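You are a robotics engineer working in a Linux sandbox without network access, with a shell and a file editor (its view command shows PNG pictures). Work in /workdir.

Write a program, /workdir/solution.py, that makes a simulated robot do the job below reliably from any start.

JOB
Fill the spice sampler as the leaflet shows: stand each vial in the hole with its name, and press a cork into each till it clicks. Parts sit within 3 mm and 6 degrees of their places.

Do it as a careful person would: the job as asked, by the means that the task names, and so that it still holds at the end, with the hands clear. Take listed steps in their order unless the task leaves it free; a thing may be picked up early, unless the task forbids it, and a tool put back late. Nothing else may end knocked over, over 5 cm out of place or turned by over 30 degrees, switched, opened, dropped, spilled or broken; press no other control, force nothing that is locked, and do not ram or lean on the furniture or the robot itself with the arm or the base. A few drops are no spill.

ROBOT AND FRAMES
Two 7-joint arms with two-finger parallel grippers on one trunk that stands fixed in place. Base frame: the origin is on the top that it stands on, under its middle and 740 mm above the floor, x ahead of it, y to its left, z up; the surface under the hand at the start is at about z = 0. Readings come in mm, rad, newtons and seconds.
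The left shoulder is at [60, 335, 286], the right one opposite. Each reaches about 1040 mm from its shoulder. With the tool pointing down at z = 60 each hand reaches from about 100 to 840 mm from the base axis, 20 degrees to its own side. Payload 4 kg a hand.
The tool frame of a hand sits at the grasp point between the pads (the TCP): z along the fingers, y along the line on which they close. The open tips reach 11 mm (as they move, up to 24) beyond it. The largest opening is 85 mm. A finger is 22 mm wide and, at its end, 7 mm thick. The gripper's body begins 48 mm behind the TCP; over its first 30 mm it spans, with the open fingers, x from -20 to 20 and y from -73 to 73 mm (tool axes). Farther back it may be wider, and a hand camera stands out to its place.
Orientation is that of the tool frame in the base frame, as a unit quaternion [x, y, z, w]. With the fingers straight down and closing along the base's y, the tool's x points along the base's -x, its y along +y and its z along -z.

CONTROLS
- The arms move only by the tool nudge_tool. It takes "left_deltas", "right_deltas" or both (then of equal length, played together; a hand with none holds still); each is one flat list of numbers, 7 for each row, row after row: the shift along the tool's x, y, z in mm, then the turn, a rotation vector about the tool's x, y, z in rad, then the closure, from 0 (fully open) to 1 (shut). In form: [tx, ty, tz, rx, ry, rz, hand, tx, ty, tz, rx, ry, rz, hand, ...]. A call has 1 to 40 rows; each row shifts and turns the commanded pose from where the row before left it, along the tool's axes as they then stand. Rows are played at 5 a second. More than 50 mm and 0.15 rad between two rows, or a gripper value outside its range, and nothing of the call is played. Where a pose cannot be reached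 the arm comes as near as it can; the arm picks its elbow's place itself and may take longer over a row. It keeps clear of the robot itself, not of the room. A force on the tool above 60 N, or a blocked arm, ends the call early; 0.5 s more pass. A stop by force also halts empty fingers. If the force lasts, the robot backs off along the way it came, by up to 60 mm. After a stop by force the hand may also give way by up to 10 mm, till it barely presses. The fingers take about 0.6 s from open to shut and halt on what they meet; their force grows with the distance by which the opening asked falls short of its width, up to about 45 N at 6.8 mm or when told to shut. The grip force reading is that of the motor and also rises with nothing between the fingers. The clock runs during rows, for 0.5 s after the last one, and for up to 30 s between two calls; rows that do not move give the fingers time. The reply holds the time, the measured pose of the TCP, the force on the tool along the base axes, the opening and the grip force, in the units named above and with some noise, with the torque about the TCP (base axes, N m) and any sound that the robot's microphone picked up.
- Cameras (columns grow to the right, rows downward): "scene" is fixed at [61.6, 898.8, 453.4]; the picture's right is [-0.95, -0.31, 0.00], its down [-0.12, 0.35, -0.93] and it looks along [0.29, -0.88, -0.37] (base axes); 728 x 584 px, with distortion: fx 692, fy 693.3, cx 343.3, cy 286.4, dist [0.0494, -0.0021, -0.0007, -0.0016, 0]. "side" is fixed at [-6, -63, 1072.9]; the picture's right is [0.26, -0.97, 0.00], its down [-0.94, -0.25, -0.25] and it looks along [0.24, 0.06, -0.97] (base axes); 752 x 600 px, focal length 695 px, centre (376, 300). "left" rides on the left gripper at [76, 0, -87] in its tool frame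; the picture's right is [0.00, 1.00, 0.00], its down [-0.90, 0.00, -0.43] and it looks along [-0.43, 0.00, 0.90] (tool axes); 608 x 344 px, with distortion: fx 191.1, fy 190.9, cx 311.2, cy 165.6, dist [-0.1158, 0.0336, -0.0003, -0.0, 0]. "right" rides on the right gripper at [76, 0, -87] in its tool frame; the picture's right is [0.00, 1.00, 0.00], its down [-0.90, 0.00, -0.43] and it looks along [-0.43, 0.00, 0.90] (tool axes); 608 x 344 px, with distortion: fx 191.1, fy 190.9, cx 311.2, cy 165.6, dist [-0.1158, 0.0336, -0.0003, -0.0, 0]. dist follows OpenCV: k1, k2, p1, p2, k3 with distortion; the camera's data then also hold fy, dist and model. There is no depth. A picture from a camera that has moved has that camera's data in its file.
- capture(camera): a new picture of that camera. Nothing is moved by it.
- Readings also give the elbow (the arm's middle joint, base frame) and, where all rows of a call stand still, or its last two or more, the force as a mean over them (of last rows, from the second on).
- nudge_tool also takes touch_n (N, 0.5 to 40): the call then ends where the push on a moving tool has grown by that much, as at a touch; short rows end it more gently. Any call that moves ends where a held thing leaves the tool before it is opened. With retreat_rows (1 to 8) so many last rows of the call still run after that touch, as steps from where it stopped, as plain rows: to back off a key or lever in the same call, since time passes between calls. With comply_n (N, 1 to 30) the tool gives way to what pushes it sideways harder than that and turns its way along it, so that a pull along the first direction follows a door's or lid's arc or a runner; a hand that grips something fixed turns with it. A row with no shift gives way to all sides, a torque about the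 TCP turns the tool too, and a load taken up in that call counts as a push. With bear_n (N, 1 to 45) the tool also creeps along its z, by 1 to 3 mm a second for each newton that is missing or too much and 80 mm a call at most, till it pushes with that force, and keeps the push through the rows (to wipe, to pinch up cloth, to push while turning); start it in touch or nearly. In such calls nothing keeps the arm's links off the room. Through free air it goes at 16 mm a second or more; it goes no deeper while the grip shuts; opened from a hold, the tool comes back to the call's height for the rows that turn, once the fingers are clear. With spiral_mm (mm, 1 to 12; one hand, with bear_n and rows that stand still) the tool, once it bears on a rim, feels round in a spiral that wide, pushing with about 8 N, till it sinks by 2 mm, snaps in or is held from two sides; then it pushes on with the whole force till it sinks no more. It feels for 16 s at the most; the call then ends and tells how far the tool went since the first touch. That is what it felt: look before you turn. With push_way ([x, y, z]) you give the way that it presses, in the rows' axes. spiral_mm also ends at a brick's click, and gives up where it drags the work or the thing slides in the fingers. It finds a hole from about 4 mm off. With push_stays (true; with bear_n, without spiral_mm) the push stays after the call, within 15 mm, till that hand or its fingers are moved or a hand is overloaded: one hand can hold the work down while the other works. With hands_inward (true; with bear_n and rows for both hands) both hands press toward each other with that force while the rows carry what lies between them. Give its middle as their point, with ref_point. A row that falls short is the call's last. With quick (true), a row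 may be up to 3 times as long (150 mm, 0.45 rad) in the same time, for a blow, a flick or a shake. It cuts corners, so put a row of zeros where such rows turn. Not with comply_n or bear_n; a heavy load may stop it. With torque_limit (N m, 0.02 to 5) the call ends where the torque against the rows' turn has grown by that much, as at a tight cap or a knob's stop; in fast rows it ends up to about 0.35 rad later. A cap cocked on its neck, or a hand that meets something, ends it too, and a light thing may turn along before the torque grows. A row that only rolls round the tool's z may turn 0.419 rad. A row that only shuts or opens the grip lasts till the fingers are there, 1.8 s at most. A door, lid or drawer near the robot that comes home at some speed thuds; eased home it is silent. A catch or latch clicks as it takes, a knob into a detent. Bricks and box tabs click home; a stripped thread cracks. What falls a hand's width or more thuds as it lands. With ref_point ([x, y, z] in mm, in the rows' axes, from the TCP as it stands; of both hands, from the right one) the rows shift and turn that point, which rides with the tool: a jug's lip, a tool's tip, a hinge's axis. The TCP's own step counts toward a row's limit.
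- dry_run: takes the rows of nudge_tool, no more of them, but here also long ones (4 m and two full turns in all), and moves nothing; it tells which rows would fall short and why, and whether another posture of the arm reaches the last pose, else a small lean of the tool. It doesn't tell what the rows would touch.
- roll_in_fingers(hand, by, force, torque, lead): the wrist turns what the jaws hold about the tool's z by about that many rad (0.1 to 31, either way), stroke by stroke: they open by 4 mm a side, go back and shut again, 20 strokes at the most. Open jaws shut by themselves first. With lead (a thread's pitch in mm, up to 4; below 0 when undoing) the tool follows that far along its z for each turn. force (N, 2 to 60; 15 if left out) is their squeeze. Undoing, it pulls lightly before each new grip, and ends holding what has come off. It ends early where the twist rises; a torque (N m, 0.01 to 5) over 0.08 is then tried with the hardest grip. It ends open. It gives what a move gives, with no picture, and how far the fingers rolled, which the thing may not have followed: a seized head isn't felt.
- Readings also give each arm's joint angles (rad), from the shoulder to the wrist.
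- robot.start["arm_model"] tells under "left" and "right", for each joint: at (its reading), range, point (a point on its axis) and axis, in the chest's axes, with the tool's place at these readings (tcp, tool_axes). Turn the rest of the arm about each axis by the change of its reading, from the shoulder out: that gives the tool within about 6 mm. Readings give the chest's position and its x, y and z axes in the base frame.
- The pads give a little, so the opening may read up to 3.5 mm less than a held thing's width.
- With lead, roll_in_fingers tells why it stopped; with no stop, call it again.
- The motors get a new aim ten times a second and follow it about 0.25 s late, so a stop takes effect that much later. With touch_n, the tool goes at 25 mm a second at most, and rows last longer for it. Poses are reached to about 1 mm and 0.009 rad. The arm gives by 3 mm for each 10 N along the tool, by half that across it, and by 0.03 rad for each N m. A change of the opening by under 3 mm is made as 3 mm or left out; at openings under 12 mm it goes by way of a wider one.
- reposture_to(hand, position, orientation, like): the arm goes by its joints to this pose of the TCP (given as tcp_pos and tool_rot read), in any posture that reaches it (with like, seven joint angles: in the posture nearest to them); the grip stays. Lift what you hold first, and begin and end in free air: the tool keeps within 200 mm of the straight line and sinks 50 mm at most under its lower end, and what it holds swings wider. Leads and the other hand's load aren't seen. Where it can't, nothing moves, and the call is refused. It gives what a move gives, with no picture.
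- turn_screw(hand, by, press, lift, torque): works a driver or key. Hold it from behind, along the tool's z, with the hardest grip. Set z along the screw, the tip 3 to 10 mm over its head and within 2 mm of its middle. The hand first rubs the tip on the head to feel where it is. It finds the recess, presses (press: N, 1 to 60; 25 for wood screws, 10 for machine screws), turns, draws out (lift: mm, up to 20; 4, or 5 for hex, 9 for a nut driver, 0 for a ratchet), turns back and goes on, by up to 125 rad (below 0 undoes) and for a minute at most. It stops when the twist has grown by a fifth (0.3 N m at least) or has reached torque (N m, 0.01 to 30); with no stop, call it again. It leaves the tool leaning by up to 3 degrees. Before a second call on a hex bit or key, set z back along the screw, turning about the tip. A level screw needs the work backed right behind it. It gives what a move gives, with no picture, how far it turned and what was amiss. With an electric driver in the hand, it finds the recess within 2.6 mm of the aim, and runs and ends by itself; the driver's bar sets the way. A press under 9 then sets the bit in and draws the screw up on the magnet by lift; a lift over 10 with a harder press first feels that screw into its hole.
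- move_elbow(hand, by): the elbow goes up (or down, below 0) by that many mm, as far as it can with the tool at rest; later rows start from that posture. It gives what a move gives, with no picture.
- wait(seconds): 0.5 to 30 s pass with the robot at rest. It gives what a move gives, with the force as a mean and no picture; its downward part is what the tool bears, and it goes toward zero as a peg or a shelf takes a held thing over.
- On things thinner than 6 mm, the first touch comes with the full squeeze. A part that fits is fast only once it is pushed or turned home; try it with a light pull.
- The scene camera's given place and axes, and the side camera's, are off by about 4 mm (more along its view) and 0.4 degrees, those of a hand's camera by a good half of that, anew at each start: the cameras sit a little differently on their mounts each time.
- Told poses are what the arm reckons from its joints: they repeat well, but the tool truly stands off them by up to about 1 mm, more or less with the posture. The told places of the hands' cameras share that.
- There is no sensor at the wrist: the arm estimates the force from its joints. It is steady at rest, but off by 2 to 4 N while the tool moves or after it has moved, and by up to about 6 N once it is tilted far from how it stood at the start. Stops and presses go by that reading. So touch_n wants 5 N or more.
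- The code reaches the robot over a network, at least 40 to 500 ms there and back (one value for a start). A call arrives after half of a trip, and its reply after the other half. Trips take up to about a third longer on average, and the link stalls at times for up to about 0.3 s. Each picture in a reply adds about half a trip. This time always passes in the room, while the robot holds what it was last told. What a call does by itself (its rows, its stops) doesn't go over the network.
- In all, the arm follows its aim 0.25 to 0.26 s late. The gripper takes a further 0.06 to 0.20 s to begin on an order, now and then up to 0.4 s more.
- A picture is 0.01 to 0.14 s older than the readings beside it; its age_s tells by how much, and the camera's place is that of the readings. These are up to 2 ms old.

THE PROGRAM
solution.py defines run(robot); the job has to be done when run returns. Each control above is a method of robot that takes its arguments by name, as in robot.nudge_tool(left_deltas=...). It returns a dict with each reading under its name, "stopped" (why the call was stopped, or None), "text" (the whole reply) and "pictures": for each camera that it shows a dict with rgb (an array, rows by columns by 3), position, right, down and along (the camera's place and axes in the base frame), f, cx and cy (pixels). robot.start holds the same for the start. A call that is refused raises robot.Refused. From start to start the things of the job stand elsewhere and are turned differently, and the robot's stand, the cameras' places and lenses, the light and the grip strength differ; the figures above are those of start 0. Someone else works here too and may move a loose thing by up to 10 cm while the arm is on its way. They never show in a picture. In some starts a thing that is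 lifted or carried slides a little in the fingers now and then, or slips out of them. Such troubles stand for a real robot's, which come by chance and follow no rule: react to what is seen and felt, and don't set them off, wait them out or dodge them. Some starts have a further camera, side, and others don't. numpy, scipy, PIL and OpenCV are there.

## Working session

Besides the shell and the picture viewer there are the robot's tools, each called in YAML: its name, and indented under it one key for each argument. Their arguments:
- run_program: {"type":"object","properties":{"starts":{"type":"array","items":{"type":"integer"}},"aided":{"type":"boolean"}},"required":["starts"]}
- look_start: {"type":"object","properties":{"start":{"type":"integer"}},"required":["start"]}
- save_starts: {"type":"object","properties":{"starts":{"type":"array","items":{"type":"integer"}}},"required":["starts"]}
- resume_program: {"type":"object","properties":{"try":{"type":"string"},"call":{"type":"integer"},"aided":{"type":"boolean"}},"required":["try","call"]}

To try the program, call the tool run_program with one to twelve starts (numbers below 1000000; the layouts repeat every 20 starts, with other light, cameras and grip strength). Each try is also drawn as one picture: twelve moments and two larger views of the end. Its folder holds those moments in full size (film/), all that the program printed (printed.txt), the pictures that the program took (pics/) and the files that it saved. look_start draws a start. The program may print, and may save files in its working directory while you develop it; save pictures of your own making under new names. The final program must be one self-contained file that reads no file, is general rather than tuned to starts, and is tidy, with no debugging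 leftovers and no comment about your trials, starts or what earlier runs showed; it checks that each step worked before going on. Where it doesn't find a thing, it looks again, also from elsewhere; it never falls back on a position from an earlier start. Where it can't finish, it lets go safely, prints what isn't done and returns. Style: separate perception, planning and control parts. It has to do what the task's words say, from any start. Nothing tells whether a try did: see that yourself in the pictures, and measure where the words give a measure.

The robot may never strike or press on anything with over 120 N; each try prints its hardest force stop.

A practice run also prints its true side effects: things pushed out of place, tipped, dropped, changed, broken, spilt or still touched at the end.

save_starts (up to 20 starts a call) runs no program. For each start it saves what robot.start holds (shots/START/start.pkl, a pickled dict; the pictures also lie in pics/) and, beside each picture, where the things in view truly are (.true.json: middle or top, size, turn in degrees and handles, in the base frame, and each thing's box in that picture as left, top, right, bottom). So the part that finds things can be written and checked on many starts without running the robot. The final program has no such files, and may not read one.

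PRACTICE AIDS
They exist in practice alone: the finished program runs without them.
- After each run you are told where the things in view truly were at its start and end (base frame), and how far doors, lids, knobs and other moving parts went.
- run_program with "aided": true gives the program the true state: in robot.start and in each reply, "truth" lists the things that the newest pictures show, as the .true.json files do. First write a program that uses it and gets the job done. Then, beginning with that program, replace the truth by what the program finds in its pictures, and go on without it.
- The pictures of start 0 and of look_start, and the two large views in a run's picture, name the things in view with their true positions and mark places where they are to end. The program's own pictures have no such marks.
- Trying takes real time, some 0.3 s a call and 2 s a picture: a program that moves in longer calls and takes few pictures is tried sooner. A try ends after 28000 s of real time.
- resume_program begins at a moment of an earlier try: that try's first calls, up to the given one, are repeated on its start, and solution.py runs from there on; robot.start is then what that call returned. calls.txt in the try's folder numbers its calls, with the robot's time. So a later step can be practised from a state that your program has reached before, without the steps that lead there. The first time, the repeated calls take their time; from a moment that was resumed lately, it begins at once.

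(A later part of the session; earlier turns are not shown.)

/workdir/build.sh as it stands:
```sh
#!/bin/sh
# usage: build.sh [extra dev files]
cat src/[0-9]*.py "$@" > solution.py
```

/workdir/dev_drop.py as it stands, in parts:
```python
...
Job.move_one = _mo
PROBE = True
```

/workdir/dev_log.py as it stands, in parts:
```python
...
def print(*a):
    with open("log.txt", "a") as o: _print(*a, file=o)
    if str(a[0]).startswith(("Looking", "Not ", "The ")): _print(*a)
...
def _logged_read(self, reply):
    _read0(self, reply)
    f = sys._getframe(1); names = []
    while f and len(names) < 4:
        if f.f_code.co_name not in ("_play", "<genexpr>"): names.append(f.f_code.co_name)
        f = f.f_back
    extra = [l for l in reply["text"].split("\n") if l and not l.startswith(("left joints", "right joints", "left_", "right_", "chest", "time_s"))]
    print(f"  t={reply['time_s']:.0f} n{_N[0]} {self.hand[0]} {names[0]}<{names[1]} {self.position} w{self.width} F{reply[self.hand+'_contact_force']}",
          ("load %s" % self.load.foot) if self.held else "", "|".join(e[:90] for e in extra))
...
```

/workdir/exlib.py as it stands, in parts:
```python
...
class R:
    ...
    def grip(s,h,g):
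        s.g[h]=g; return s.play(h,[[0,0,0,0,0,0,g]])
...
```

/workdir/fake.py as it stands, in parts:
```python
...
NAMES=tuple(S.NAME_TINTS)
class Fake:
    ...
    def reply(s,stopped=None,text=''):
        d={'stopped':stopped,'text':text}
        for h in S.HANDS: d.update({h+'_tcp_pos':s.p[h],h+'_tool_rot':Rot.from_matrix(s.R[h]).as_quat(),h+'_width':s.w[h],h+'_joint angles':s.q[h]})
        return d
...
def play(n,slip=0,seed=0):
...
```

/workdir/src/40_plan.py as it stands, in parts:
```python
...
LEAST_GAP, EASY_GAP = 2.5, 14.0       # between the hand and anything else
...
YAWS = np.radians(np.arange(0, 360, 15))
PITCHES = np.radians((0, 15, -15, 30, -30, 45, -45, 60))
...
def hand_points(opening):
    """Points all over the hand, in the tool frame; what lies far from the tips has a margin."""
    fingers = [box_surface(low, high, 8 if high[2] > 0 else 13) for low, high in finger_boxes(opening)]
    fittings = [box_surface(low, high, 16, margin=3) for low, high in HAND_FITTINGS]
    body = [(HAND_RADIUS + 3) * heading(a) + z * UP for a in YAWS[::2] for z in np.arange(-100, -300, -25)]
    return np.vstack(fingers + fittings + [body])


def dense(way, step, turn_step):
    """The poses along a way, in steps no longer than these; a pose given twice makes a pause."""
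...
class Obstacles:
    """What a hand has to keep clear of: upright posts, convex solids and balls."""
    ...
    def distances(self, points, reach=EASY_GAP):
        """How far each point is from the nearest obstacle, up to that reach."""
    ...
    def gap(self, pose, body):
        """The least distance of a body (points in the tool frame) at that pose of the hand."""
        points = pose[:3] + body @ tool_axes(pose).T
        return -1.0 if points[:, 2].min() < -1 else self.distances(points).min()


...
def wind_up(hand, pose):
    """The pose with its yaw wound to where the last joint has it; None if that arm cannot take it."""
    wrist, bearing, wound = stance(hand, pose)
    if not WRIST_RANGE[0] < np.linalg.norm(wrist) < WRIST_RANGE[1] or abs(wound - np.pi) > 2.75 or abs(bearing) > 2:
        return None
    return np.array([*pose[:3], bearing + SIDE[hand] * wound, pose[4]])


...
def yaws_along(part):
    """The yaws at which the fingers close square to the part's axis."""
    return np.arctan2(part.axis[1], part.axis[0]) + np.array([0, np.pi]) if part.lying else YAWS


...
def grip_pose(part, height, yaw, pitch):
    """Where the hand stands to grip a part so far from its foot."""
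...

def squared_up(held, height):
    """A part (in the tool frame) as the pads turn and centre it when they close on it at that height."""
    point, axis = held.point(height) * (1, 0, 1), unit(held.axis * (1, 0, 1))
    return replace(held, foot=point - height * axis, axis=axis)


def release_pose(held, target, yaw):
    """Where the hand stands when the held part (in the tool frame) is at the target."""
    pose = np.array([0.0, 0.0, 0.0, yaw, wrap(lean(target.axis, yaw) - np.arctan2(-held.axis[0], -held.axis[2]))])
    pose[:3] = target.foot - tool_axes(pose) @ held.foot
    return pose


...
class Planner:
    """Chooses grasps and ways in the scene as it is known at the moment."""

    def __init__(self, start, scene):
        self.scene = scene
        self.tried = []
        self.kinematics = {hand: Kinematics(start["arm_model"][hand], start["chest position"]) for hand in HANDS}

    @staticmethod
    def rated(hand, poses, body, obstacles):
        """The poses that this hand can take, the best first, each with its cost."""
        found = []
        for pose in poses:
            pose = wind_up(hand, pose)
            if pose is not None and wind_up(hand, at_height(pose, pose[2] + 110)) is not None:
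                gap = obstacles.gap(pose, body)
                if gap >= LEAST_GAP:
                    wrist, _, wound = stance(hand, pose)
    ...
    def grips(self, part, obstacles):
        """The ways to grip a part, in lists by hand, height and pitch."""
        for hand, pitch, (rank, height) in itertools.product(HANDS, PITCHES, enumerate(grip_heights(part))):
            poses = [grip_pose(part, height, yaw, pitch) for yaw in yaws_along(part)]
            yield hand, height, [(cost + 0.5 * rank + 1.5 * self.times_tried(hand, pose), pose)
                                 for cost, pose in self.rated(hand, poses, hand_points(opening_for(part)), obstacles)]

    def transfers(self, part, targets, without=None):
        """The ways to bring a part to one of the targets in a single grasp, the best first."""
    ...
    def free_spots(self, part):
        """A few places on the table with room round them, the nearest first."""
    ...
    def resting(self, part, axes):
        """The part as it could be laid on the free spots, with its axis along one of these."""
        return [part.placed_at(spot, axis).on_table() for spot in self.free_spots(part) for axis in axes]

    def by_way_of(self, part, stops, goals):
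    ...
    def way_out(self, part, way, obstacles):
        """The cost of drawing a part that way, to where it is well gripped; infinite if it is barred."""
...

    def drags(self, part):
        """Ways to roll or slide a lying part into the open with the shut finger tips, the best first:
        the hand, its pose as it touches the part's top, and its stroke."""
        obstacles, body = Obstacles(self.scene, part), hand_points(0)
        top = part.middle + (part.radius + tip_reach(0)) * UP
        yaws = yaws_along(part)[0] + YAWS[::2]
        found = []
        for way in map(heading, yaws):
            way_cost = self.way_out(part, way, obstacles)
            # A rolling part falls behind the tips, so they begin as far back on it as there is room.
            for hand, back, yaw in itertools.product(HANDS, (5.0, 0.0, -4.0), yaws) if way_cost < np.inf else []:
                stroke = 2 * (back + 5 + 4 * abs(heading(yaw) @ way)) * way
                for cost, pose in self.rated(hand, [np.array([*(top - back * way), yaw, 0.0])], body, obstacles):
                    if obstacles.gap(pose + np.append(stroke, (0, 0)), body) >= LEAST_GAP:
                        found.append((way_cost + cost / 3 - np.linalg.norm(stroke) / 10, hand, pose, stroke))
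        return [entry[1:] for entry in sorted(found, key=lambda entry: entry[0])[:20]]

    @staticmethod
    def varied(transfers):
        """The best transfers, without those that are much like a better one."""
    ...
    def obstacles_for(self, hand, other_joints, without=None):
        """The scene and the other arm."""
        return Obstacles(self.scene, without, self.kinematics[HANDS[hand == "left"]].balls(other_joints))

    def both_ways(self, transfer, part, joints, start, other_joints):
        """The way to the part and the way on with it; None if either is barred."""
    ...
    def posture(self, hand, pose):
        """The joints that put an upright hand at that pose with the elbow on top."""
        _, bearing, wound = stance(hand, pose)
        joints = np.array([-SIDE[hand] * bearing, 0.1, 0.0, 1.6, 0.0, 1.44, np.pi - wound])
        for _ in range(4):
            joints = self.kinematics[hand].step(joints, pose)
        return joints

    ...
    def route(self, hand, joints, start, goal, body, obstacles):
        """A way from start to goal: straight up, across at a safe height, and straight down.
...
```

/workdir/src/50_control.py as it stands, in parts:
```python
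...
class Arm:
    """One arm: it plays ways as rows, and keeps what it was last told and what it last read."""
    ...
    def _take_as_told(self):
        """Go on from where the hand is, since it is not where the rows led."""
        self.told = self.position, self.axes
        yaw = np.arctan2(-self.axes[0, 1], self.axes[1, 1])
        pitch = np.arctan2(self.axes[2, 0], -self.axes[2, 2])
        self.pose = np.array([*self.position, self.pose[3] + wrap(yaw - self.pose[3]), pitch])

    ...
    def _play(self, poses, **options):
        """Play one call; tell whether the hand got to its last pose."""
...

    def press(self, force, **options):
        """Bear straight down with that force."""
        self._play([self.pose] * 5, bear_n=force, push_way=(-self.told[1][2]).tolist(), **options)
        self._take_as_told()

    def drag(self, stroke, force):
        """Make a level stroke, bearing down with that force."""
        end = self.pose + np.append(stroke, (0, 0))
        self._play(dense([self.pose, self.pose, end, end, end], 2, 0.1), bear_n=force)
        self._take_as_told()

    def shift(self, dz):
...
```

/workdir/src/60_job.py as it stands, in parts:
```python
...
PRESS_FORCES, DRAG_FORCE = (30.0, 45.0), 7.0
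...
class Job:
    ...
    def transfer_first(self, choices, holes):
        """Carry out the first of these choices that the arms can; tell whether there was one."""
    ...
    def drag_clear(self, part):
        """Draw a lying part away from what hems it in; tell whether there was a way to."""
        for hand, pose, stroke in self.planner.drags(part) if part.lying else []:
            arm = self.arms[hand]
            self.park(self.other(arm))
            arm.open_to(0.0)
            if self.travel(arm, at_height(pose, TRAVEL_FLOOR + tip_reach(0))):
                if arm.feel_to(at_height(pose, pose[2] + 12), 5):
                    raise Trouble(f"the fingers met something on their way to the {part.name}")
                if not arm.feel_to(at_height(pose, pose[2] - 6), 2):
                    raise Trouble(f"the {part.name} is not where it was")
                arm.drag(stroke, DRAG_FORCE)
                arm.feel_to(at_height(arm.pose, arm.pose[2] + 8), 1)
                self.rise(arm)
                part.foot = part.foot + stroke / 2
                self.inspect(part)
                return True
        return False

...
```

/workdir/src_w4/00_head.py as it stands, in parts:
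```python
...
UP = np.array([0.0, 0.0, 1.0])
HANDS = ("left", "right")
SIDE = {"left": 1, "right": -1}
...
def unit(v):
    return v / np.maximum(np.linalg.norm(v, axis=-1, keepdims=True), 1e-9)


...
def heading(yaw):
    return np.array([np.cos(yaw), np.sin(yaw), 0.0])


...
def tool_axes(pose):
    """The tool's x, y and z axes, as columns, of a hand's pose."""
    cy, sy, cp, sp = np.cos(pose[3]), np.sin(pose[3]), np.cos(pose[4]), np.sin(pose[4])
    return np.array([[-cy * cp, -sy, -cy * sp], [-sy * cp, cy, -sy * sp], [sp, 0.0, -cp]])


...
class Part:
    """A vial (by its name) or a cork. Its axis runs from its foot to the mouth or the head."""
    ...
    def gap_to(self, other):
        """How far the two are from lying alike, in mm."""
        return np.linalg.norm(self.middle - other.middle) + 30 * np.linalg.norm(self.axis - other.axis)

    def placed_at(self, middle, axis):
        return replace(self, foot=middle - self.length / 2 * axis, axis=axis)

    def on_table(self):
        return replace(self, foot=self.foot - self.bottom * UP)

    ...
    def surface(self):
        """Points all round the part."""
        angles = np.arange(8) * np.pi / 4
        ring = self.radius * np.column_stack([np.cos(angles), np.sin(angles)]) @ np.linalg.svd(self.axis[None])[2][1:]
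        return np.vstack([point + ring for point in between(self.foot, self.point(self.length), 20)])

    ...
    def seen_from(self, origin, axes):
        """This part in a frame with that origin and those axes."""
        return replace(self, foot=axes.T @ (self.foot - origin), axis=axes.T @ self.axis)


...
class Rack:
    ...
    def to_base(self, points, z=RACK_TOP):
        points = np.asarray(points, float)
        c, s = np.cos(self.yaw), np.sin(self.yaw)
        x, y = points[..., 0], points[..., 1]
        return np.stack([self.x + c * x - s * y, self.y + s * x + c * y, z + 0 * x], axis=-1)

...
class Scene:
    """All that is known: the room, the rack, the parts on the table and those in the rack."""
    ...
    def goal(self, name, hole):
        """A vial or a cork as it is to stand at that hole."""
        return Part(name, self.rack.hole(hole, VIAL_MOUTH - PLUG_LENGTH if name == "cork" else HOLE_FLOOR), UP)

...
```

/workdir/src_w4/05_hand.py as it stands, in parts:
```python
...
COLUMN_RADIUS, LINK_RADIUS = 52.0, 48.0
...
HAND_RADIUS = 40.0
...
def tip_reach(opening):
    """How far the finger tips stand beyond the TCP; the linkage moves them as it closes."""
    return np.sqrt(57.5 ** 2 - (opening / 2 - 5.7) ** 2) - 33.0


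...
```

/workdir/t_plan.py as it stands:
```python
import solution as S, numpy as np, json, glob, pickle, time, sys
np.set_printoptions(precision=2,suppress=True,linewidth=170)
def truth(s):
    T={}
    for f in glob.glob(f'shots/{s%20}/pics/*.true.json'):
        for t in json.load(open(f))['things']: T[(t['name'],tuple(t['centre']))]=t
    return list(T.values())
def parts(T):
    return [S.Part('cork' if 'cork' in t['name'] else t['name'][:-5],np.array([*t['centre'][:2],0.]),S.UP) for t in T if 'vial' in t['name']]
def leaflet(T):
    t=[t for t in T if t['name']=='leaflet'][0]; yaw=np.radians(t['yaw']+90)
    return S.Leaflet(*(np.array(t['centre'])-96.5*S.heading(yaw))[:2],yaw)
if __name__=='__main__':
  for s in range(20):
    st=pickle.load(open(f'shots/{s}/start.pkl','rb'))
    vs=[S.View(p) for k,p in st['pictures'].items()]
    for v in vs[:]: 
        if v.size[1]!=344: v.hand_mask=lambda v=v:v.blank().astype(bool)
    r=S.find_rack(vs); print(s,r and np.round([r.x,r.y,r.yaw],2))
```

```bash
cd /workdir && pkill -f fake.py; export OMP_NUM_THREADS=1; cat > t_dbg.py <<'E'
from fake import *
f=Fake(17,0,0); sc=S.Scene(f.room,f.rack,[],[]); print(f.room.leaflet)
sc.placed=[sc.goal(n,i) for i,n in enumerate(NAMES[:2])]
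p=S.Part('cacao',np.zeros(3),S.UP).placed_at(np.array([102.04,1.56,15]),S.unit(np.array([-.01,-1,0]))); sc.loose=[p]
pl=S.Planner(f.start,sc); ob=S.Obstacles(sc,p)
print([(h,len(g)) for h,_,g in pl.grips(p,ob) if g])
print([round(float(pl.way_out(p,S.heading(y),ob)),1) for y in S.yaws_along(p)[0]+S.YAWS[::2]])
print(pl.drags(p)[:3])
for x in (102,106,110):
  pose=np.array([x,1.5,54,np.pi,0]); b=S.hand_points(0); pts=pose[:3]+b@S.tool_axes(pose).T; d=ob.distances(pts); print(x,d.min(),b[d.argmin()],pts[d.argmin()])
E
python3 t_dbg.py
```

```text
Leaflet(x=np.float64(545.5), y=np.float64(-20.0), yaw=np.float64(0.0))
[]
[6.3, 5.1, 6.5, 7.1, 6.8, 5.9, 6.0, inf, inf, inf, inf, inf]
[]
102 -5.393943880721025 [-60.   0. -77.] [ 42.    1.5 131. ]
106 -1.5475963364320116 [-60.   0. -77.] [ 46.    1.5 131. ]
110 2.333883490737776 [-60.   0. -77.] [ 50.    1.5 131. ]
```

```bash
cd /workdir && python3 - <<'E'
def sub(path, old, new):
    s = open(path).read()
    assert s.count(old) == 1, (path, old, s.count(old))
    open(path, "w").write(s.replace(old, new))
P = "src/40_plan.py"
s = open(P).read()
a = s.index("    def drags(self, part"); b = s.index("    @staticmethod\n    def varied")
s = s[:a] + '''    def drags(self, part):
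        """Ways to roll or slide a lying part into the open with the shut finger tips, the best first:
        the hand, its pose as it touches the part's top, and its stroke."""
        obstacles, body = Obstacles(self.scene, part), hand_points(0)
        yaws = yaws_along(part)[0] + YAWS[::2]
        poses = [touch_pose(part, yaw, pitch) for yaw in yaws for pitch in PITCHES[:5]]
        found = []
        for way in map(heading, yaws):
            way_cost = self.way_out(part, way, obstacles)
            # A rolling part falls behind the tips, so they begin as far back on it as there is room.
            for hand, back in itertools.product(HANDS, (5.0, 0.0)) if way_cost < np.inf else []:
                starts = [pose - np.append(back * way, (0, 0)) for pose in poses]
                for cost, pose in self.rated(hand, starts, body, obstacles):
                    stroke = 2 * (back + 5 + 4 * abs(heading(pose[3]) @ way)) * way
                    if obstacles.gap(pose + np.append(stroke, (0, 0)), body) >= LEAST_GAP:
                        found.append((way_cost + cost - np.linalg.norm(stroke) / 10, hand, pose, stroke))
        return [entry[1:] for entry in sorted(found, key=lambda entry: entry[0])[:30]]

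''' + s[b:]
open(P, "w").write(s)
sub(P, '''def squared_up(''', '''def touch_pose(part, yaw, pitch):
    """Where the hand stands when its shut finger tips rest on the middle of a lying part."""
    pose = np.array([0.0, 0.0, 0.0, yaw, pitch])
    pose[:3] = part.middle - (part.radius + tip_reach(0)) * tool_axes(pose)[:, 2]
    return pose


def squared_up(''')
C = "src/50_control.py"
sub(C, '''    def press(self, force, **options):
        """Bear straight down with that force."""
        self._play([self.pose] * 5, bear_n=force, push_way=(-self.told[1][2]).tolist(), **options)
        self._take_as_told()

    def drag(self, stroke, force):
        """Make a level stroke, bearing down with that force."""
        end = self.pose + np.append(stroke, (0, 0))
        self._play(dense([self.pose, self.pose, end, end, end], 2, 0.1), bear_n=force)
        self._take_as_told()
''', '''    def press(self, force, stroke=(0, 0, 0), **options):
        """Bear straight down with that force, and make a level stroke meanwhile if one is given."""
        end = self.pose + np.append(stroke, (0, 0))
        poses = dense([self.pose] * 3 + [end] * 3, 2, 0.1)
        self._play(poses, bear_n=force, push_way=(-self.told[1][2]).tolist(), **options)
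        self._take_as_told()
''')
sub("src/60_job.py", "arm.drag(stroke, DRAG_FORCE)", "arm.press(DRAG_FORCE, stroke)")
E
sh build.sh; export OMP_NUM_THREADS=1; (timeout 500 python3 fake.py 0.25 0 18 8 > a.txt 2>&1 &) ; timeout 500 python3 fake.py 0.25 0 17 0 > b.txt 2>&1; sleep 20; cat a.txt b.txt | uniq -c | cut -c1-250
```

```text
      1 18 placed 14 picks 35 drops 9 resets 5 sim 1277 cpu 15 drags 1 
      1 8 placed 14 picks 22 drops 3 resets 6 sim 839 cpu 17 drags 3 
      1 17 placed 14 picks 33 drops 10 resets 8 sim 1339 cpu 37 drags 7 
      1 0 placed 14 picks 36 drops 11 resets 3 sim 1378 cpu 44 drags 4 
```

```bash
cd /workdir && sed -i 's/^PROBE = True/PROBE = False/' dev_drop.py && python3 - <<'E'
s=open('dev_log.py').read()
s=s.replace("""w{self.width} F{reply""","""e{np.round(reply[self.hand+'_elbow']).astype(int).tolist()} w{self.width} F{reply""")
s+='''
_dc0 = Job.drag_clear
def _dc(self, part):
    print("DRAG?", part.name, part.middle, np.round(part.axis, 2).tolist()); r = _dc0(self, part); print("DRAGGED", r); return r
Job.drag_clear = _dc
'''
open('dev_log.py','w').write(s)
open('dev_drag.py','w').write('''

# ---- dev: lay a vial and a cork against the rack ----
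_mo2 = Job.move_one
_DG = {"todo": {"cardamom", "cork"}}
def _mo_drag(self, name):
    if name in _DG["todo"]:
        _DG["todo"].discard(name)
        sc, pl = self.scene, self.planner
        spots = [(x, y) for x in (29 + 15 + 24, -55 - 15 - 24) for y in (0, 60, -60, 120, -120)] if name != "cork" else [(x, y) for x in (-55 - 15 - 24, 29 + 60) for y in (0, 60, -60, 120, -120)]
        for part in [p for p in sc.loose if p.name == name]:
          for x, y in spots:
            for sign in (1, -1):
                stop = part.placed_at(sc.rack.to_base([x, y], 15.0), sign * heading(sc.rack.yaw + np.pi / 2)).on_table()
                if Obstacles(sc, part).distances(stop.surface(), 30.0).min() < 18: continue
                before = set(sc.loose)
                if self.transfer_first([(part, pl.transfers(part, [stop]))], {}):
                    new = [p for p in sc.loose if p not in before]
                    if not new: return
                    p = new[0]; way = -np.sign(x) * heading(sc.rack.yaw)
                    for k in range(1 if name != "cork" else 2):
                        d0 = Planner.drags
                        Planner.drags = lambda s, part: [(h, wind_up(h, touch_pose(part, np.arctan2(way[1], way[0]) + f, 0.0) - np.append(5 * way, (0, 0))), 30 * way) for h in HANDS for f in (0, np.pi) if wind_up(h, touch_pose(part, np.arctan2(way[1], way[0]) + f, 0.0)) is not None]
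                        before = set(sc.loose)
                        self.drag_clear(p)
                        Planner.drags = d0
                        p = ([q for q in sc.loose if q not in before] or [p])[0]
                    return
    return _mo2(self, name)
Job.move_one = _mo_drag
''')
E
sh build.sh dev_log.py dev_drag.py; export OMP_NUM_THREADS=1; timeout 500 python3 - <<'E' 2>&1 | tail -5 | cut -c1-300
import fake, solution as S
S.Job.get_bearings=S._gb0; S.Arm._read=S._read0
fake.play(2)
E
grep -E "DRAG" log.txt | head; rm -f log.txt looks.jsonl
```

```text
    PICK cork [ 408. -352.    0.] [0.0, 0.0, 1.0] right grip [-135.    0.] release [-135.    0.] to [335. -86.  83.] q [0.99, 0.37, 0.24, 1.86, -0.11, 0.92, 0.08]
    PICK cork [ 444. -428.    0.] [0.0, 0.0, 1.0] right grip [-135.    0.] release [-135.    0.] to [ 335. -134.   83.] q [0.94, 0.3, 0.27, 1.97, -0.1, 0.88, 0.18]
    LOOSE []
    PLACED 14
2 placed 14 picks 14 drops 0 resets 2 sim 407 cpu 13 drags 0 grep: log.txt: No such file or directory
```

```bash
cd /workdir && sed -i 's/(29 + 15 + 24, -55 - 15 - 24)/(29 + 15 + 45, -55 - 15 - 45)/; s/(-55 - 15 - 24, 29 + 60)/(-55 - 15 - 50, 29 + 90)/; s/range(1 if name != "cork" else 2)/range(3)/' dev_drag.py && sh build.sh dev_log.py dev_drag.py; export OMP_NUM_THREADS=1; for n in 2 3 6 13; do timeout 500 python3 - $n <<'E' 2>&1 | grep -E "DRAG\?|placed 1|Error|line" | cut -c1-200
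import sys, fake, solution as S
S.Job.get_bearings=S._gb0; S.Arm._read=S._read0
fake.play(int(sys.argv[1]))
E
done; rm -f looks.jsonl
```

```text
    DRAG? cork [454.  10.  16.] [-0.0, 1.0, 0.0]
    DRAG? cork [439.  10.  16.] [-0.0, 1.0, 0.0]
    DRAG? cork [424.  10.  16.] [-0.0, 1.0, 0.0]
    DRAG? cork [409.  10.  16.] [-0.0, 1.0, 0.0]
2 placed 14 picks 17 drops 0 resets 2 sim 623 cpu 9 drags 4 
    DRAG? cork [454. -40.  16.] [-0.0, 1.0, 0.0]
    DRAG? cork [439. -40.  16.] [-0.0, 1.0, 0.0]
    DRAG? cork [424. -40.  16.] [-0.0, 1.0, 0.0]
    DRAG? cork [409. -40.  16.] [-0.0, 1.0, 0.0]
3 placed 14 picks 17 drops 0 resets 3 sim 639 cpu 8 drags 4 
    DRAG? cork [404.  60.  16.] [0.0, 1.0, 0.0]
    DRAG? cork [389.  60.  16.] [0.0, 1.0, 0.0]
    DRAG? cork [374.  60.  16.] [0.0, 1.0, 0.0]
    DRAG? cork [359.  60.  16.] [0.0, 1.0, 0.0]
6 placed 14 picks 17 drops 0 resets 2 sim 601 cpu 9 drags 4 
    DRAG? cork [404.  60.  16.] [-0.0, 1.0, -0.0]
    DRAG? cork [389.  60.  16.] [-0.0, 1.0, -0.0]
    DRAG? cork [374.  60.  16.] [-0.0, 1.0, -0.0]
    DRAG? cork [359.  60.  16.] [-0.0, 1.0, -0.0]
13 placed 14 picks 17 drops 0 resets 2 sim 606 cpu 9 drags 4 
```

```bash
cd /workdir && sed -i 's/{"cardamom", "cork"}/{"hibiscus", "pea flower", "cork"}/' dev_drag.py && sh build.sh dev_log.py dev_drag.py; export OMP_NUM_THREADS=1; for n in 2 3 6 13 ; do timeout 500 python3 - $n <<'E' 2>&1 | grep -E "DRAG\?|placed 1|Error|line" | cut -c1-200
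import sys, fake, solution as S
S.Job.get_bearings=S._gb0; S.Arm._read=S._read0
fake.play(int(sys.argv[1]))
E
done; rm -f looks.jsonl
```

```text
    DRAG? cork [454.  10.  16.] [-0.0, 1.0, 0.0]
    DRAG? cork [439.  10.  16.] [-0.0, 1.0, 0.0]
    DRAG? cork [424.  10.  16.] [-0.0, 1.0, 0.0]
    DRAG? cork [409.  10.  16.] [-0.0, 1.0, 0.0]
2 placed 14 picks 17 drops 0 resets 2 sim 623 cpu 11 drags 4 
    DRAG? cork [454. -40.  16.] [-0.0, 1.0, 0.0]
    DRAG? cork [439. -40.  16.] [-0.0, 1.0, 0.0]
    DRAG? cork [424. -40.  16.] [-0.0, 1.0, 0.0]
    DRAG? cork [409. -40.  16.] [-0.0, 1.0, 0.0]
3 placed 14 picks 17 drops 0 resets 3 sim 639 cpu 10 drags 4 
    DRAG? cork [404.  60.  16.] [0.0, 1.0, 0.0]
    DRAG? cork [389.  60.  16.] [0.0, 1.0, 0.0]
    DRAG? cork [374.  60.  16.] [0.0, 1.0, 0.0]
    DRAG? cork [359.  60.  16.] [0.0, 1.0, 0.0]
6 placed 14 picks 17 drops 0 resets 2 sim 601 cpu 11 drags 4 
    DRAG? cork [404.  60.  16.] [-0.0, 1.0, -0.0]
    DRAG? cork [389.  60.  16.] [-0.0, 1.0, -0.0]
    DRAG? cork [374.  60.  16.] [-0.0, 1.0, -0.0]
    DRAG? cork [359.  60.  16.] [-0.0, 1.0, -0.0]
13 placed 14 picks 17 drops 0 resets 2 sim 606 cpu 9 drags 4 
```

```bash
cd /workdir && sh build.sh; export OMP_NUM_THREADS=1; cat > t_dbg.py <<'E'
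from fake import *
f=Fake(2,0,0); sc=S.Scene(f.room,f.rack,[],[]); print(f.room.leaflet)
p=S.Part('cacao',np.array([330,300,0.]),S.UP); sc.loose=[p]
pl=S.Planner(f.start,sc); ob=S.Obstacles(sc,p)
stop=p.placed_at(np.array([424,10,15.]),S.heading(np.pi/2)).on_table()
print(len(pl.transfers(p,[stop])))
for pitch in (45,-45,60):
  g=S.grip_pose(p,69,2.0,np.radians(pitch)); held=p.seen_from(g[:3],S.tool_axes(g))
  for y in S.yaws_along(stop):
    r=S.release_pose(held,stop,y); b=S.hand_points(42); pts=r[:3]+b@S.tool_axes(r).T
    print(pitch,r,pts[:,2].min(),b[pts[:,2].argmin()],ob.gap(r,b))
E
python3 t_dbg.py
```

```text
Leaflet(x=np.float64(541.5), y=np.float64(10.0), yaw=np.float64(0.0))
0
45 [424.    44.01   5.99   1.57   2.36] -218.8705679783685 [ -43.    0. -275.] -1.0
45 [424.    44.01  24.01   4.71  -0.79] 0.3741042551824414 [11.   21.   22.43] -7.4629448409152985
-45 [424.    44.01  24.01   1.57   0.79] 0.3741042551824414 [-11.    21.    22.43] -7.4629448409152985
-45 [424.    44.01   5.99   4.71  -2.36] -218.8705679783685 [  43.    0. -275.] -1.0
60 [424.    41.37   3.96   1.57   2.62] -255.69268633821392 [ -43.    0. -275.] -1.0
60 [424.    41.37  26.04   4.71  -0.52] 1.1132886386554155 [11.   21.   22.43] 0.986355597601829
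```

```bash
cd /workdir && sed -i 's/(29 + 15 + 45, -55 - 15 - 45)/(29 + 15 + 65, -55 - 15 - 65)/; s/range(3)/range(6)/; s/{"hibiscus", "pea flower", "cork"}/{"chilli", "cork"}/' dev_drag.py && python3 - <<'E'
s=open('/workdir/dev_drag.py').read()
s=s.replace("                        d0 = Planner.drags\n","                        if Obstacles(sc, p).distances(p.surface()).min() < (8 if name != 'cork' else 14): break\n                        d0 = Planner.drags\n")
open('/workdir/dev_drag.py','w').write(s)
E
sh build.sh dev_log.py dev_drag.py; export OMP_NUM_THREADS=1; for n in 2 3 6 13 ; do timeout 500 python3 - $n <<'E' 2>&1 | grep -E "DRAG\?|placed 1|Error|line" | cut -c1-200 | awk '{printf "%s %s %s | ", $1,$2,$3} END {print ""}'
import sys, fake, solution as S
S.Job.get_bearings=S._gb0; S.Arm._read=S._read0
fake.play(int(sys.argv[1]))
E
done; rm -f looks.jsonl
```

```text
DRAG? chilli [444. | DRAG? chilli [429. | DRAG? chilli [414. | DRAG? chilli [399. | DRAG? chilli [384. | DRAG? chilli [393. | DRAG? chilli [407. | 
DRAG? chilli [444. | DRAG? chilli [429. | DRAG? chilli [414. | DRAG? chilli [399. | DRAG? chilli [384. | DRAG? chilli [393. | DRAG? chilli [407. | 
DRAG? chilli [394. | DRAG? chilli [379. | DRAG? chilli [364. | DRAG? chilli [349. | DRAG? chilli [334. | DRAG? chilli [348. | DRAG? chilli [362. | DRAG? cork [404. | DRAG? cork [389. | DRAG? cork [374. | DRAG? cork [359. | DRAG? cork [335. | DRAG? cork [344. | DRAG? cork [335. | DRAG? cork [358. | 6 placed 14 | 
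DRAG? chilli [394. | DRAG? chilli [379. | DRAG? chilli [364. | DRAG? chilli [349. | DRAG? chilli [334. | DRAG? chilli [348. | DRAG? chilli [362. | DRAG? cork [404. | DRAG? cork [389. | DRAG? cork [374. | DRAG? cork [359. | DRAG? cork [344. | DRAG? cork [358. | 13 placed 14 | 
```

```bash
cd /workdir && export OMP_NUM_THREADS=1; timeout 500 python3 - 2 <<'E' 2>&1 | tail -12 | cut -c1-220
import sys, fake, solution as S
S.Job.get_bearings=S._gb0; S.Arm._read=S._read0
fake.play(int(sys.argv[1]))
E
rm -f looks.jsonl
```

```text
    PICK chilli [386.  20.  15.] [1.0, -0.0, 0.0] right grip [-180.   15.] release [-180.   15.] to [386.  20.  15.] q [-0.22, 0.19, 0.22, 1.54, -0.04, 1.41, 2.01]
    PICK chilli [386.  20.  15.] [1.0, -0.0, 0.0] left grip [180.   0.] release [180.  -0.] to [386.  20.  15.] q [-0.0, 0.2, 0.49, 1.55, -0.09, 1.42, 2.07]
    PICK chilli [386.  20.  15.] [1.0, -0.0, 0.0] left grip [180.   0.] release [180.  -0.] to [386.  20.  15.] q [0.03, 0.2, 0.53, 1.55, -0.1, 1.42, 2.08]
    PICK chilli [386.  20.  15.] [1.0, -0.0, 0.0] left grip [180.   0.] release [180.  -0.] to [386.  20.  15.] q [0.01, 0.2, 0.51, 1.55, -0.1, 1.42, 2.08]
    PICK chilli [386.  20.  15.] [1.0, -0.0, 0.0] right grip [-180.    0.] release [-180.   -0.] to [386.  20.  15.] q [-0.28, 0.19, 0.14, 1.54, -0.03, 1.41, 2.0]
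    PICK chilli [386.  20.  15.] [1.0, -0.0, 0.0] right grip [-180.    0.] release [-180.   -0.] to [386.  20.  15.] q [-0.32, 0.19, 0.1, 1.54, -0.02, 1.41, 1.99]
    PICK chilli [386.  20.  15.] [1.0, -0.0, 0.0] right grip [-180.    0.] release [-180.   -0.] to [386.  20.  15.] q [-0.36, 0.19, 0.04, 1.54, -0.01, 1.41, 1.98]
    PICK chilli [386.  20.  15.] [1.0, -0.0, 0.0] left grip [180.  15.] release [180.  15.] to [386.  20.  15.] q [-0.15, 0.19, 0.31, 1.55, -0.06, 1.41, 2.03]
    PICK chilli [386.  20.  15.] [1.0, -0.0, 0.0] right grip [-180.   15.] release [-180.   15.] to [386.  20.  15.] q [-0.41, 0.19, -0.01, 1.54, 0.0, 1.41, 1.97]
    PICK chilli [386.  20.  15.] [1.0, -0.0, 0.0] left grip [180. -15.] release [180. -15.] to [386.  20.  15.] q [-0.0, 0.2, 0.49, 1.55, -0.09, 1.42, 2.07]
    Not finished, since a step failed again and again. Left to do: vials not in their holes: chilli, pea flower; corks not clicked: 7.
2 placed 5 picks 22 drops 0 resets 4 sim 903 cpu 84 drags 7 | r chil -0, (table), l chil 15, (table), r chil 15, (table), l chil -15, (table)
```

```bash
cd /workdir && sh build.sh; export OMP_NUM_THREADS=1; cat > t_dbg.py <<'E'
from fake import *
f=Fake(2,0,0); sc=S.Scene(f.room,f.rack,[],[]); print(f.room.leaflet)
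sc.placed=[sc.goal(n,i) for i,n in enumerate(NAMES[:5])]
p=S.Part('chilli',np.array([386,20,15.]),S.heading(0)); sc.loose=[p]+[q for q in f.parts if q.name in('cork','pea flower')]
pl=S.Planner(f.start,sc); ob=S.Obstacles(sc,p)
print([(h,hh,[np.degrees(x[1][3:]).round() for x in g]) for h,hh,g in pl.grips(p,ob) if g and abs(g[0][1][4])>.6])
park={h:S.wind_up(h,np.array([420,S.SIDE[h]*480,340,S.SIDE[h]*np.pi/2,0])) for h in S.HANDS}
q={h:pl.posture(h,park[h]) for h in S.HANDS}
for stop in pl.resting(p,[S.UP]):
    T=pl.transfers(p,[stop]); print(stop.foot,len(T))
    for t in list(pl.varied(T))[:4]:
        o=S.HANDS[t.hand=='left']; obs=pl.obstacles_for(t.hand,q[o],p); body=S.hand_points(42)
        there=pl.route(t.hand,q[t.hand],park[t.hand],t.grip,body,obs)
        print('  ',t.hand,t.height,np.degrees(t.grip[3:]),np.degrees(t.release[3:]),bool(there),bool(pl.both_ways(t,p,q[t.hand],park[t.hand],q[o])))
E
python3 t_dbg.py | cut -c1-300
```

```text
Leaflet(x=np.float64(541.5), y=np.float64(10.0), yaw=np.float64(0.0))
[('left', 18.0, [array([ 0., 45.])]), ('right', 18.0, [array([ 0., 45.])])]
[430.  20.   0.] 5
   left 18.0 [ 0. 45.] [240. -45.] False False
   right 18.0 [ 0. 45.] [-240.  -45.] False False
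   left 18.0 [ 0. 45.] [105. -45.] False False
[460. 110.   0.] 6
   left 18.0 [ 0. 45.] [ 75. -45.] False False
   right 18.0 [ 0. 45.] [-270.  -45.] False False
   left 18.0 [ 0. 45.] [105. -45.] False False
[190.  20.   0.] 8
   left 18.0 [ 0. 45.] [ 75. -45.] False False
   right 18.0 [ 0. 45.] [-60. -45.] False False
   right 18.0 [ 0. 45.] [-90. -45.] False False
   left 18.0 [ 0. 45.] [105. -45.] False False
[370. 290.   0.] 11
   left 18.0 [ 0. 45.] [240. -45.] False False
   right 18.0 [ 0. 45.] [ 30. -45.] False False
   left 18.0 [ 0. 45.] [270. -45.] False False
   left 18.0 [ 0. 45.] [210. -45.] False False
[190. -70.   0.] 9
   right 18.0 [ 0. 45.] [-75. -45.] False False
   left 18.0 [ 0. 45.] [ 30. -45.] False False
   right 18.0 [ 0. 45.] [-105.  -45.] False False
   left 18.0 [ 0. 45.] [ 90. -45.] False False
[430. 350.   0.] 11
   left 18.0 [ 0. 45.] [ 60. -45.] False False
   left 18.0 [ 0. 45.] [270. -45.] False False
   left 18.0 [ 0. 45.] [300. -45.] False False
   right 18.0 [ 0. 45.] [ 30. -45.] False False
```

```bash
cd /workdir && python3 - <<'E'
def sub(path, old, new):
    s = open(path).read()
    assert s.count(old) == 1, (path, old, s.count(old))
    open(path, "w").write(s.replace(old, new))
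P = "src/40_plan.py"
sub(P, '''    body = [(HAND_RADIUS + 3) * heading(a) + z * UP for a in YAWS[::2] for z in np.arange(-100, -300, -25)]
''', '''    rings = [(HAND_RADIUS + 3, z) for z in range(-100, -300, -25)] + [(LINK_RADIUS, z) for z in (-300, -325)]
    body = [radius * heading(angle) + z * UP for angle in YAWS[::2] for radius, z in rings]
''')
sub(P, '''        """The part as it could be laid on the free spots, with its axis along one of these."""
        return [part.placed_at(spot, axis).on_table() for spot in self.free_spots(part) for axis in axes]
''', '''        """The part as it could be put on the free spots, with its axis along one of these; not as it has lain."""
        stops = [part.placed_at(spot, axis).on_table() for spot in self.free_spots(part) for axis in axes]
        known = [part] + [transfer.target for transfer in self.tried if transfer.target.lying]
        return [stop for stop in stops if all(stop.gap_to(old) > 15 for old in known if old.name == part.name)]
''')
E
sh build.sh dev_log.py dev_drag.py; export OMP_NUM_THREADS=1; for n in 2 3 ; do timeout 500 python3 - $n <<'E' 2>&1 | grep -E "DRAG\?|placed [0-9]|Error|line" | cut -c1-200 | awk '{printf "%s %s %s | ", $1,$2,$3} END {print ""}'
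import sys, fake, solution as S
S.Job.get_bearings=S._gb0; S.Arm._read=S._read0
fake.play(int(sys.argv[1]))
E
done; rm -f looks.jsonl; sh build.sh;  (timeout 400 python3 fake.py 0.15 100 0 1 2 3 4 5 6 7 8 9 > a.txt 2>&1 &) ; timeout 400 python3 fake.py 0.15 100 10 11 12 13 14 15 16 17 18 19 > b.txt 2>&1; sleep 20; cat a.txt b.txt | uniq -c | cut -c1-250
```

```text
DRAG? chilli [444. | DRAG? chilli [429. | DRAG? chilli [414. | DRAG? chilli [399. | DRAG? chilli [384. | DRAG? chilli [393. | DRAG? chilli [407. | DRAG? cork [454. | DRAG? cork [439. | DRAG? cork [424. | DRAG? cork [409. | DRAG? cork [394. | DRAG? cork [379. | DRAG? cork [388. | DRAG? cork [402. | DRAG? cork [416. | 2 placed 14 | 
DRAG? chilli [444. | DRAG? chilli [429. | DRAG? chilli [414. | DRAG? chilli [399. | DRAG? chilli [384. | DRAG? chilli [393. | DRAG? chilli [407. | DRAG? cork [454. | DRAG? cork [439. | DRAG? cork [424. | DRAG? cork [409. | DRAG? cork [394. | DRAG? cork [408. | 3 placed 14 | 
      1 0 placed 14 picks 17 drops 1 resets 2 sim 527 cpu 4 drags 0 
      1 1 placed 14 picks 14 drops 0 resets 3 sim 419 cpu 3 drags 0 
      1 2 placed 14 picks 17 drops 1 resets 3 sim 585 cpu 8 drags 2 
      1 3 placed 14 picks 17 drops 1 resets 2 sim 533 cpu 8 drags 1 
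      1 4 placed 14 picks 14 drops 0 resets 2 sim 416 cpu 4 drags 0 
      1 5 placed 14 picks 14 drops 0 resets 3 sim 424 cpu 4 drags 0 
      1 6 placed 14 picks 17 drops 1 resets 2 sim 522 cpu 5 drags 0 
      1 7 placed 14 picks 16 drops 1 resets 3 sim 541 cpu 7 drags 2 
      1 8 placed 14 picks 14 drops 0 resets 2 sim 431 cpu 4 drags 0 
      1 9 placed 14 picks 22 drops 4 resets 2 sim 751 cpu 7 drags 0 
      1 10 placed 14 picks 18 drops 2 resets 3 sim 583 cpu 5 drags 0 
      1 11 placed 14 picks 20 drops 2 resets 3 sim 680 cpu 10 drags 1 
      1 12 placed 14 picks 18 drops 2 resets 4 sim 573 cpu 5 drags 0 
      1 13 placed 14 picks 17 drops 2 resets 3 sim 591 cpu 13 drags 2 
      1 14 placed 14 picks 20 drops 3 resets 2 sim 674 cpu 7 drags 0 
      1 15 placed 14 picks 20 drops 3 resets 5 sim 728 cpu 10 drags 2 
      1 16 placed 14 picks 25 drops 5 resets 5 sim 882 cpu 11 drags 1 
      1 17 placed 14 picks 17 drops 2 resets 3 sim 529 cpu 5 drags 0 
      1 18 placed 14 picks 21 drops 3 resets 3 sim 764 cpu 11 drags 2 
      1 19 placed 14 picks 16 drops 1 resets 2 sim 484 cpu 4 drags 0 
```

```bash
cd /workdir && sh build.sh dev_log.py dev_drop.py dev_drag.py && python3 -c "import solution"
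```

```text
(no output)
```

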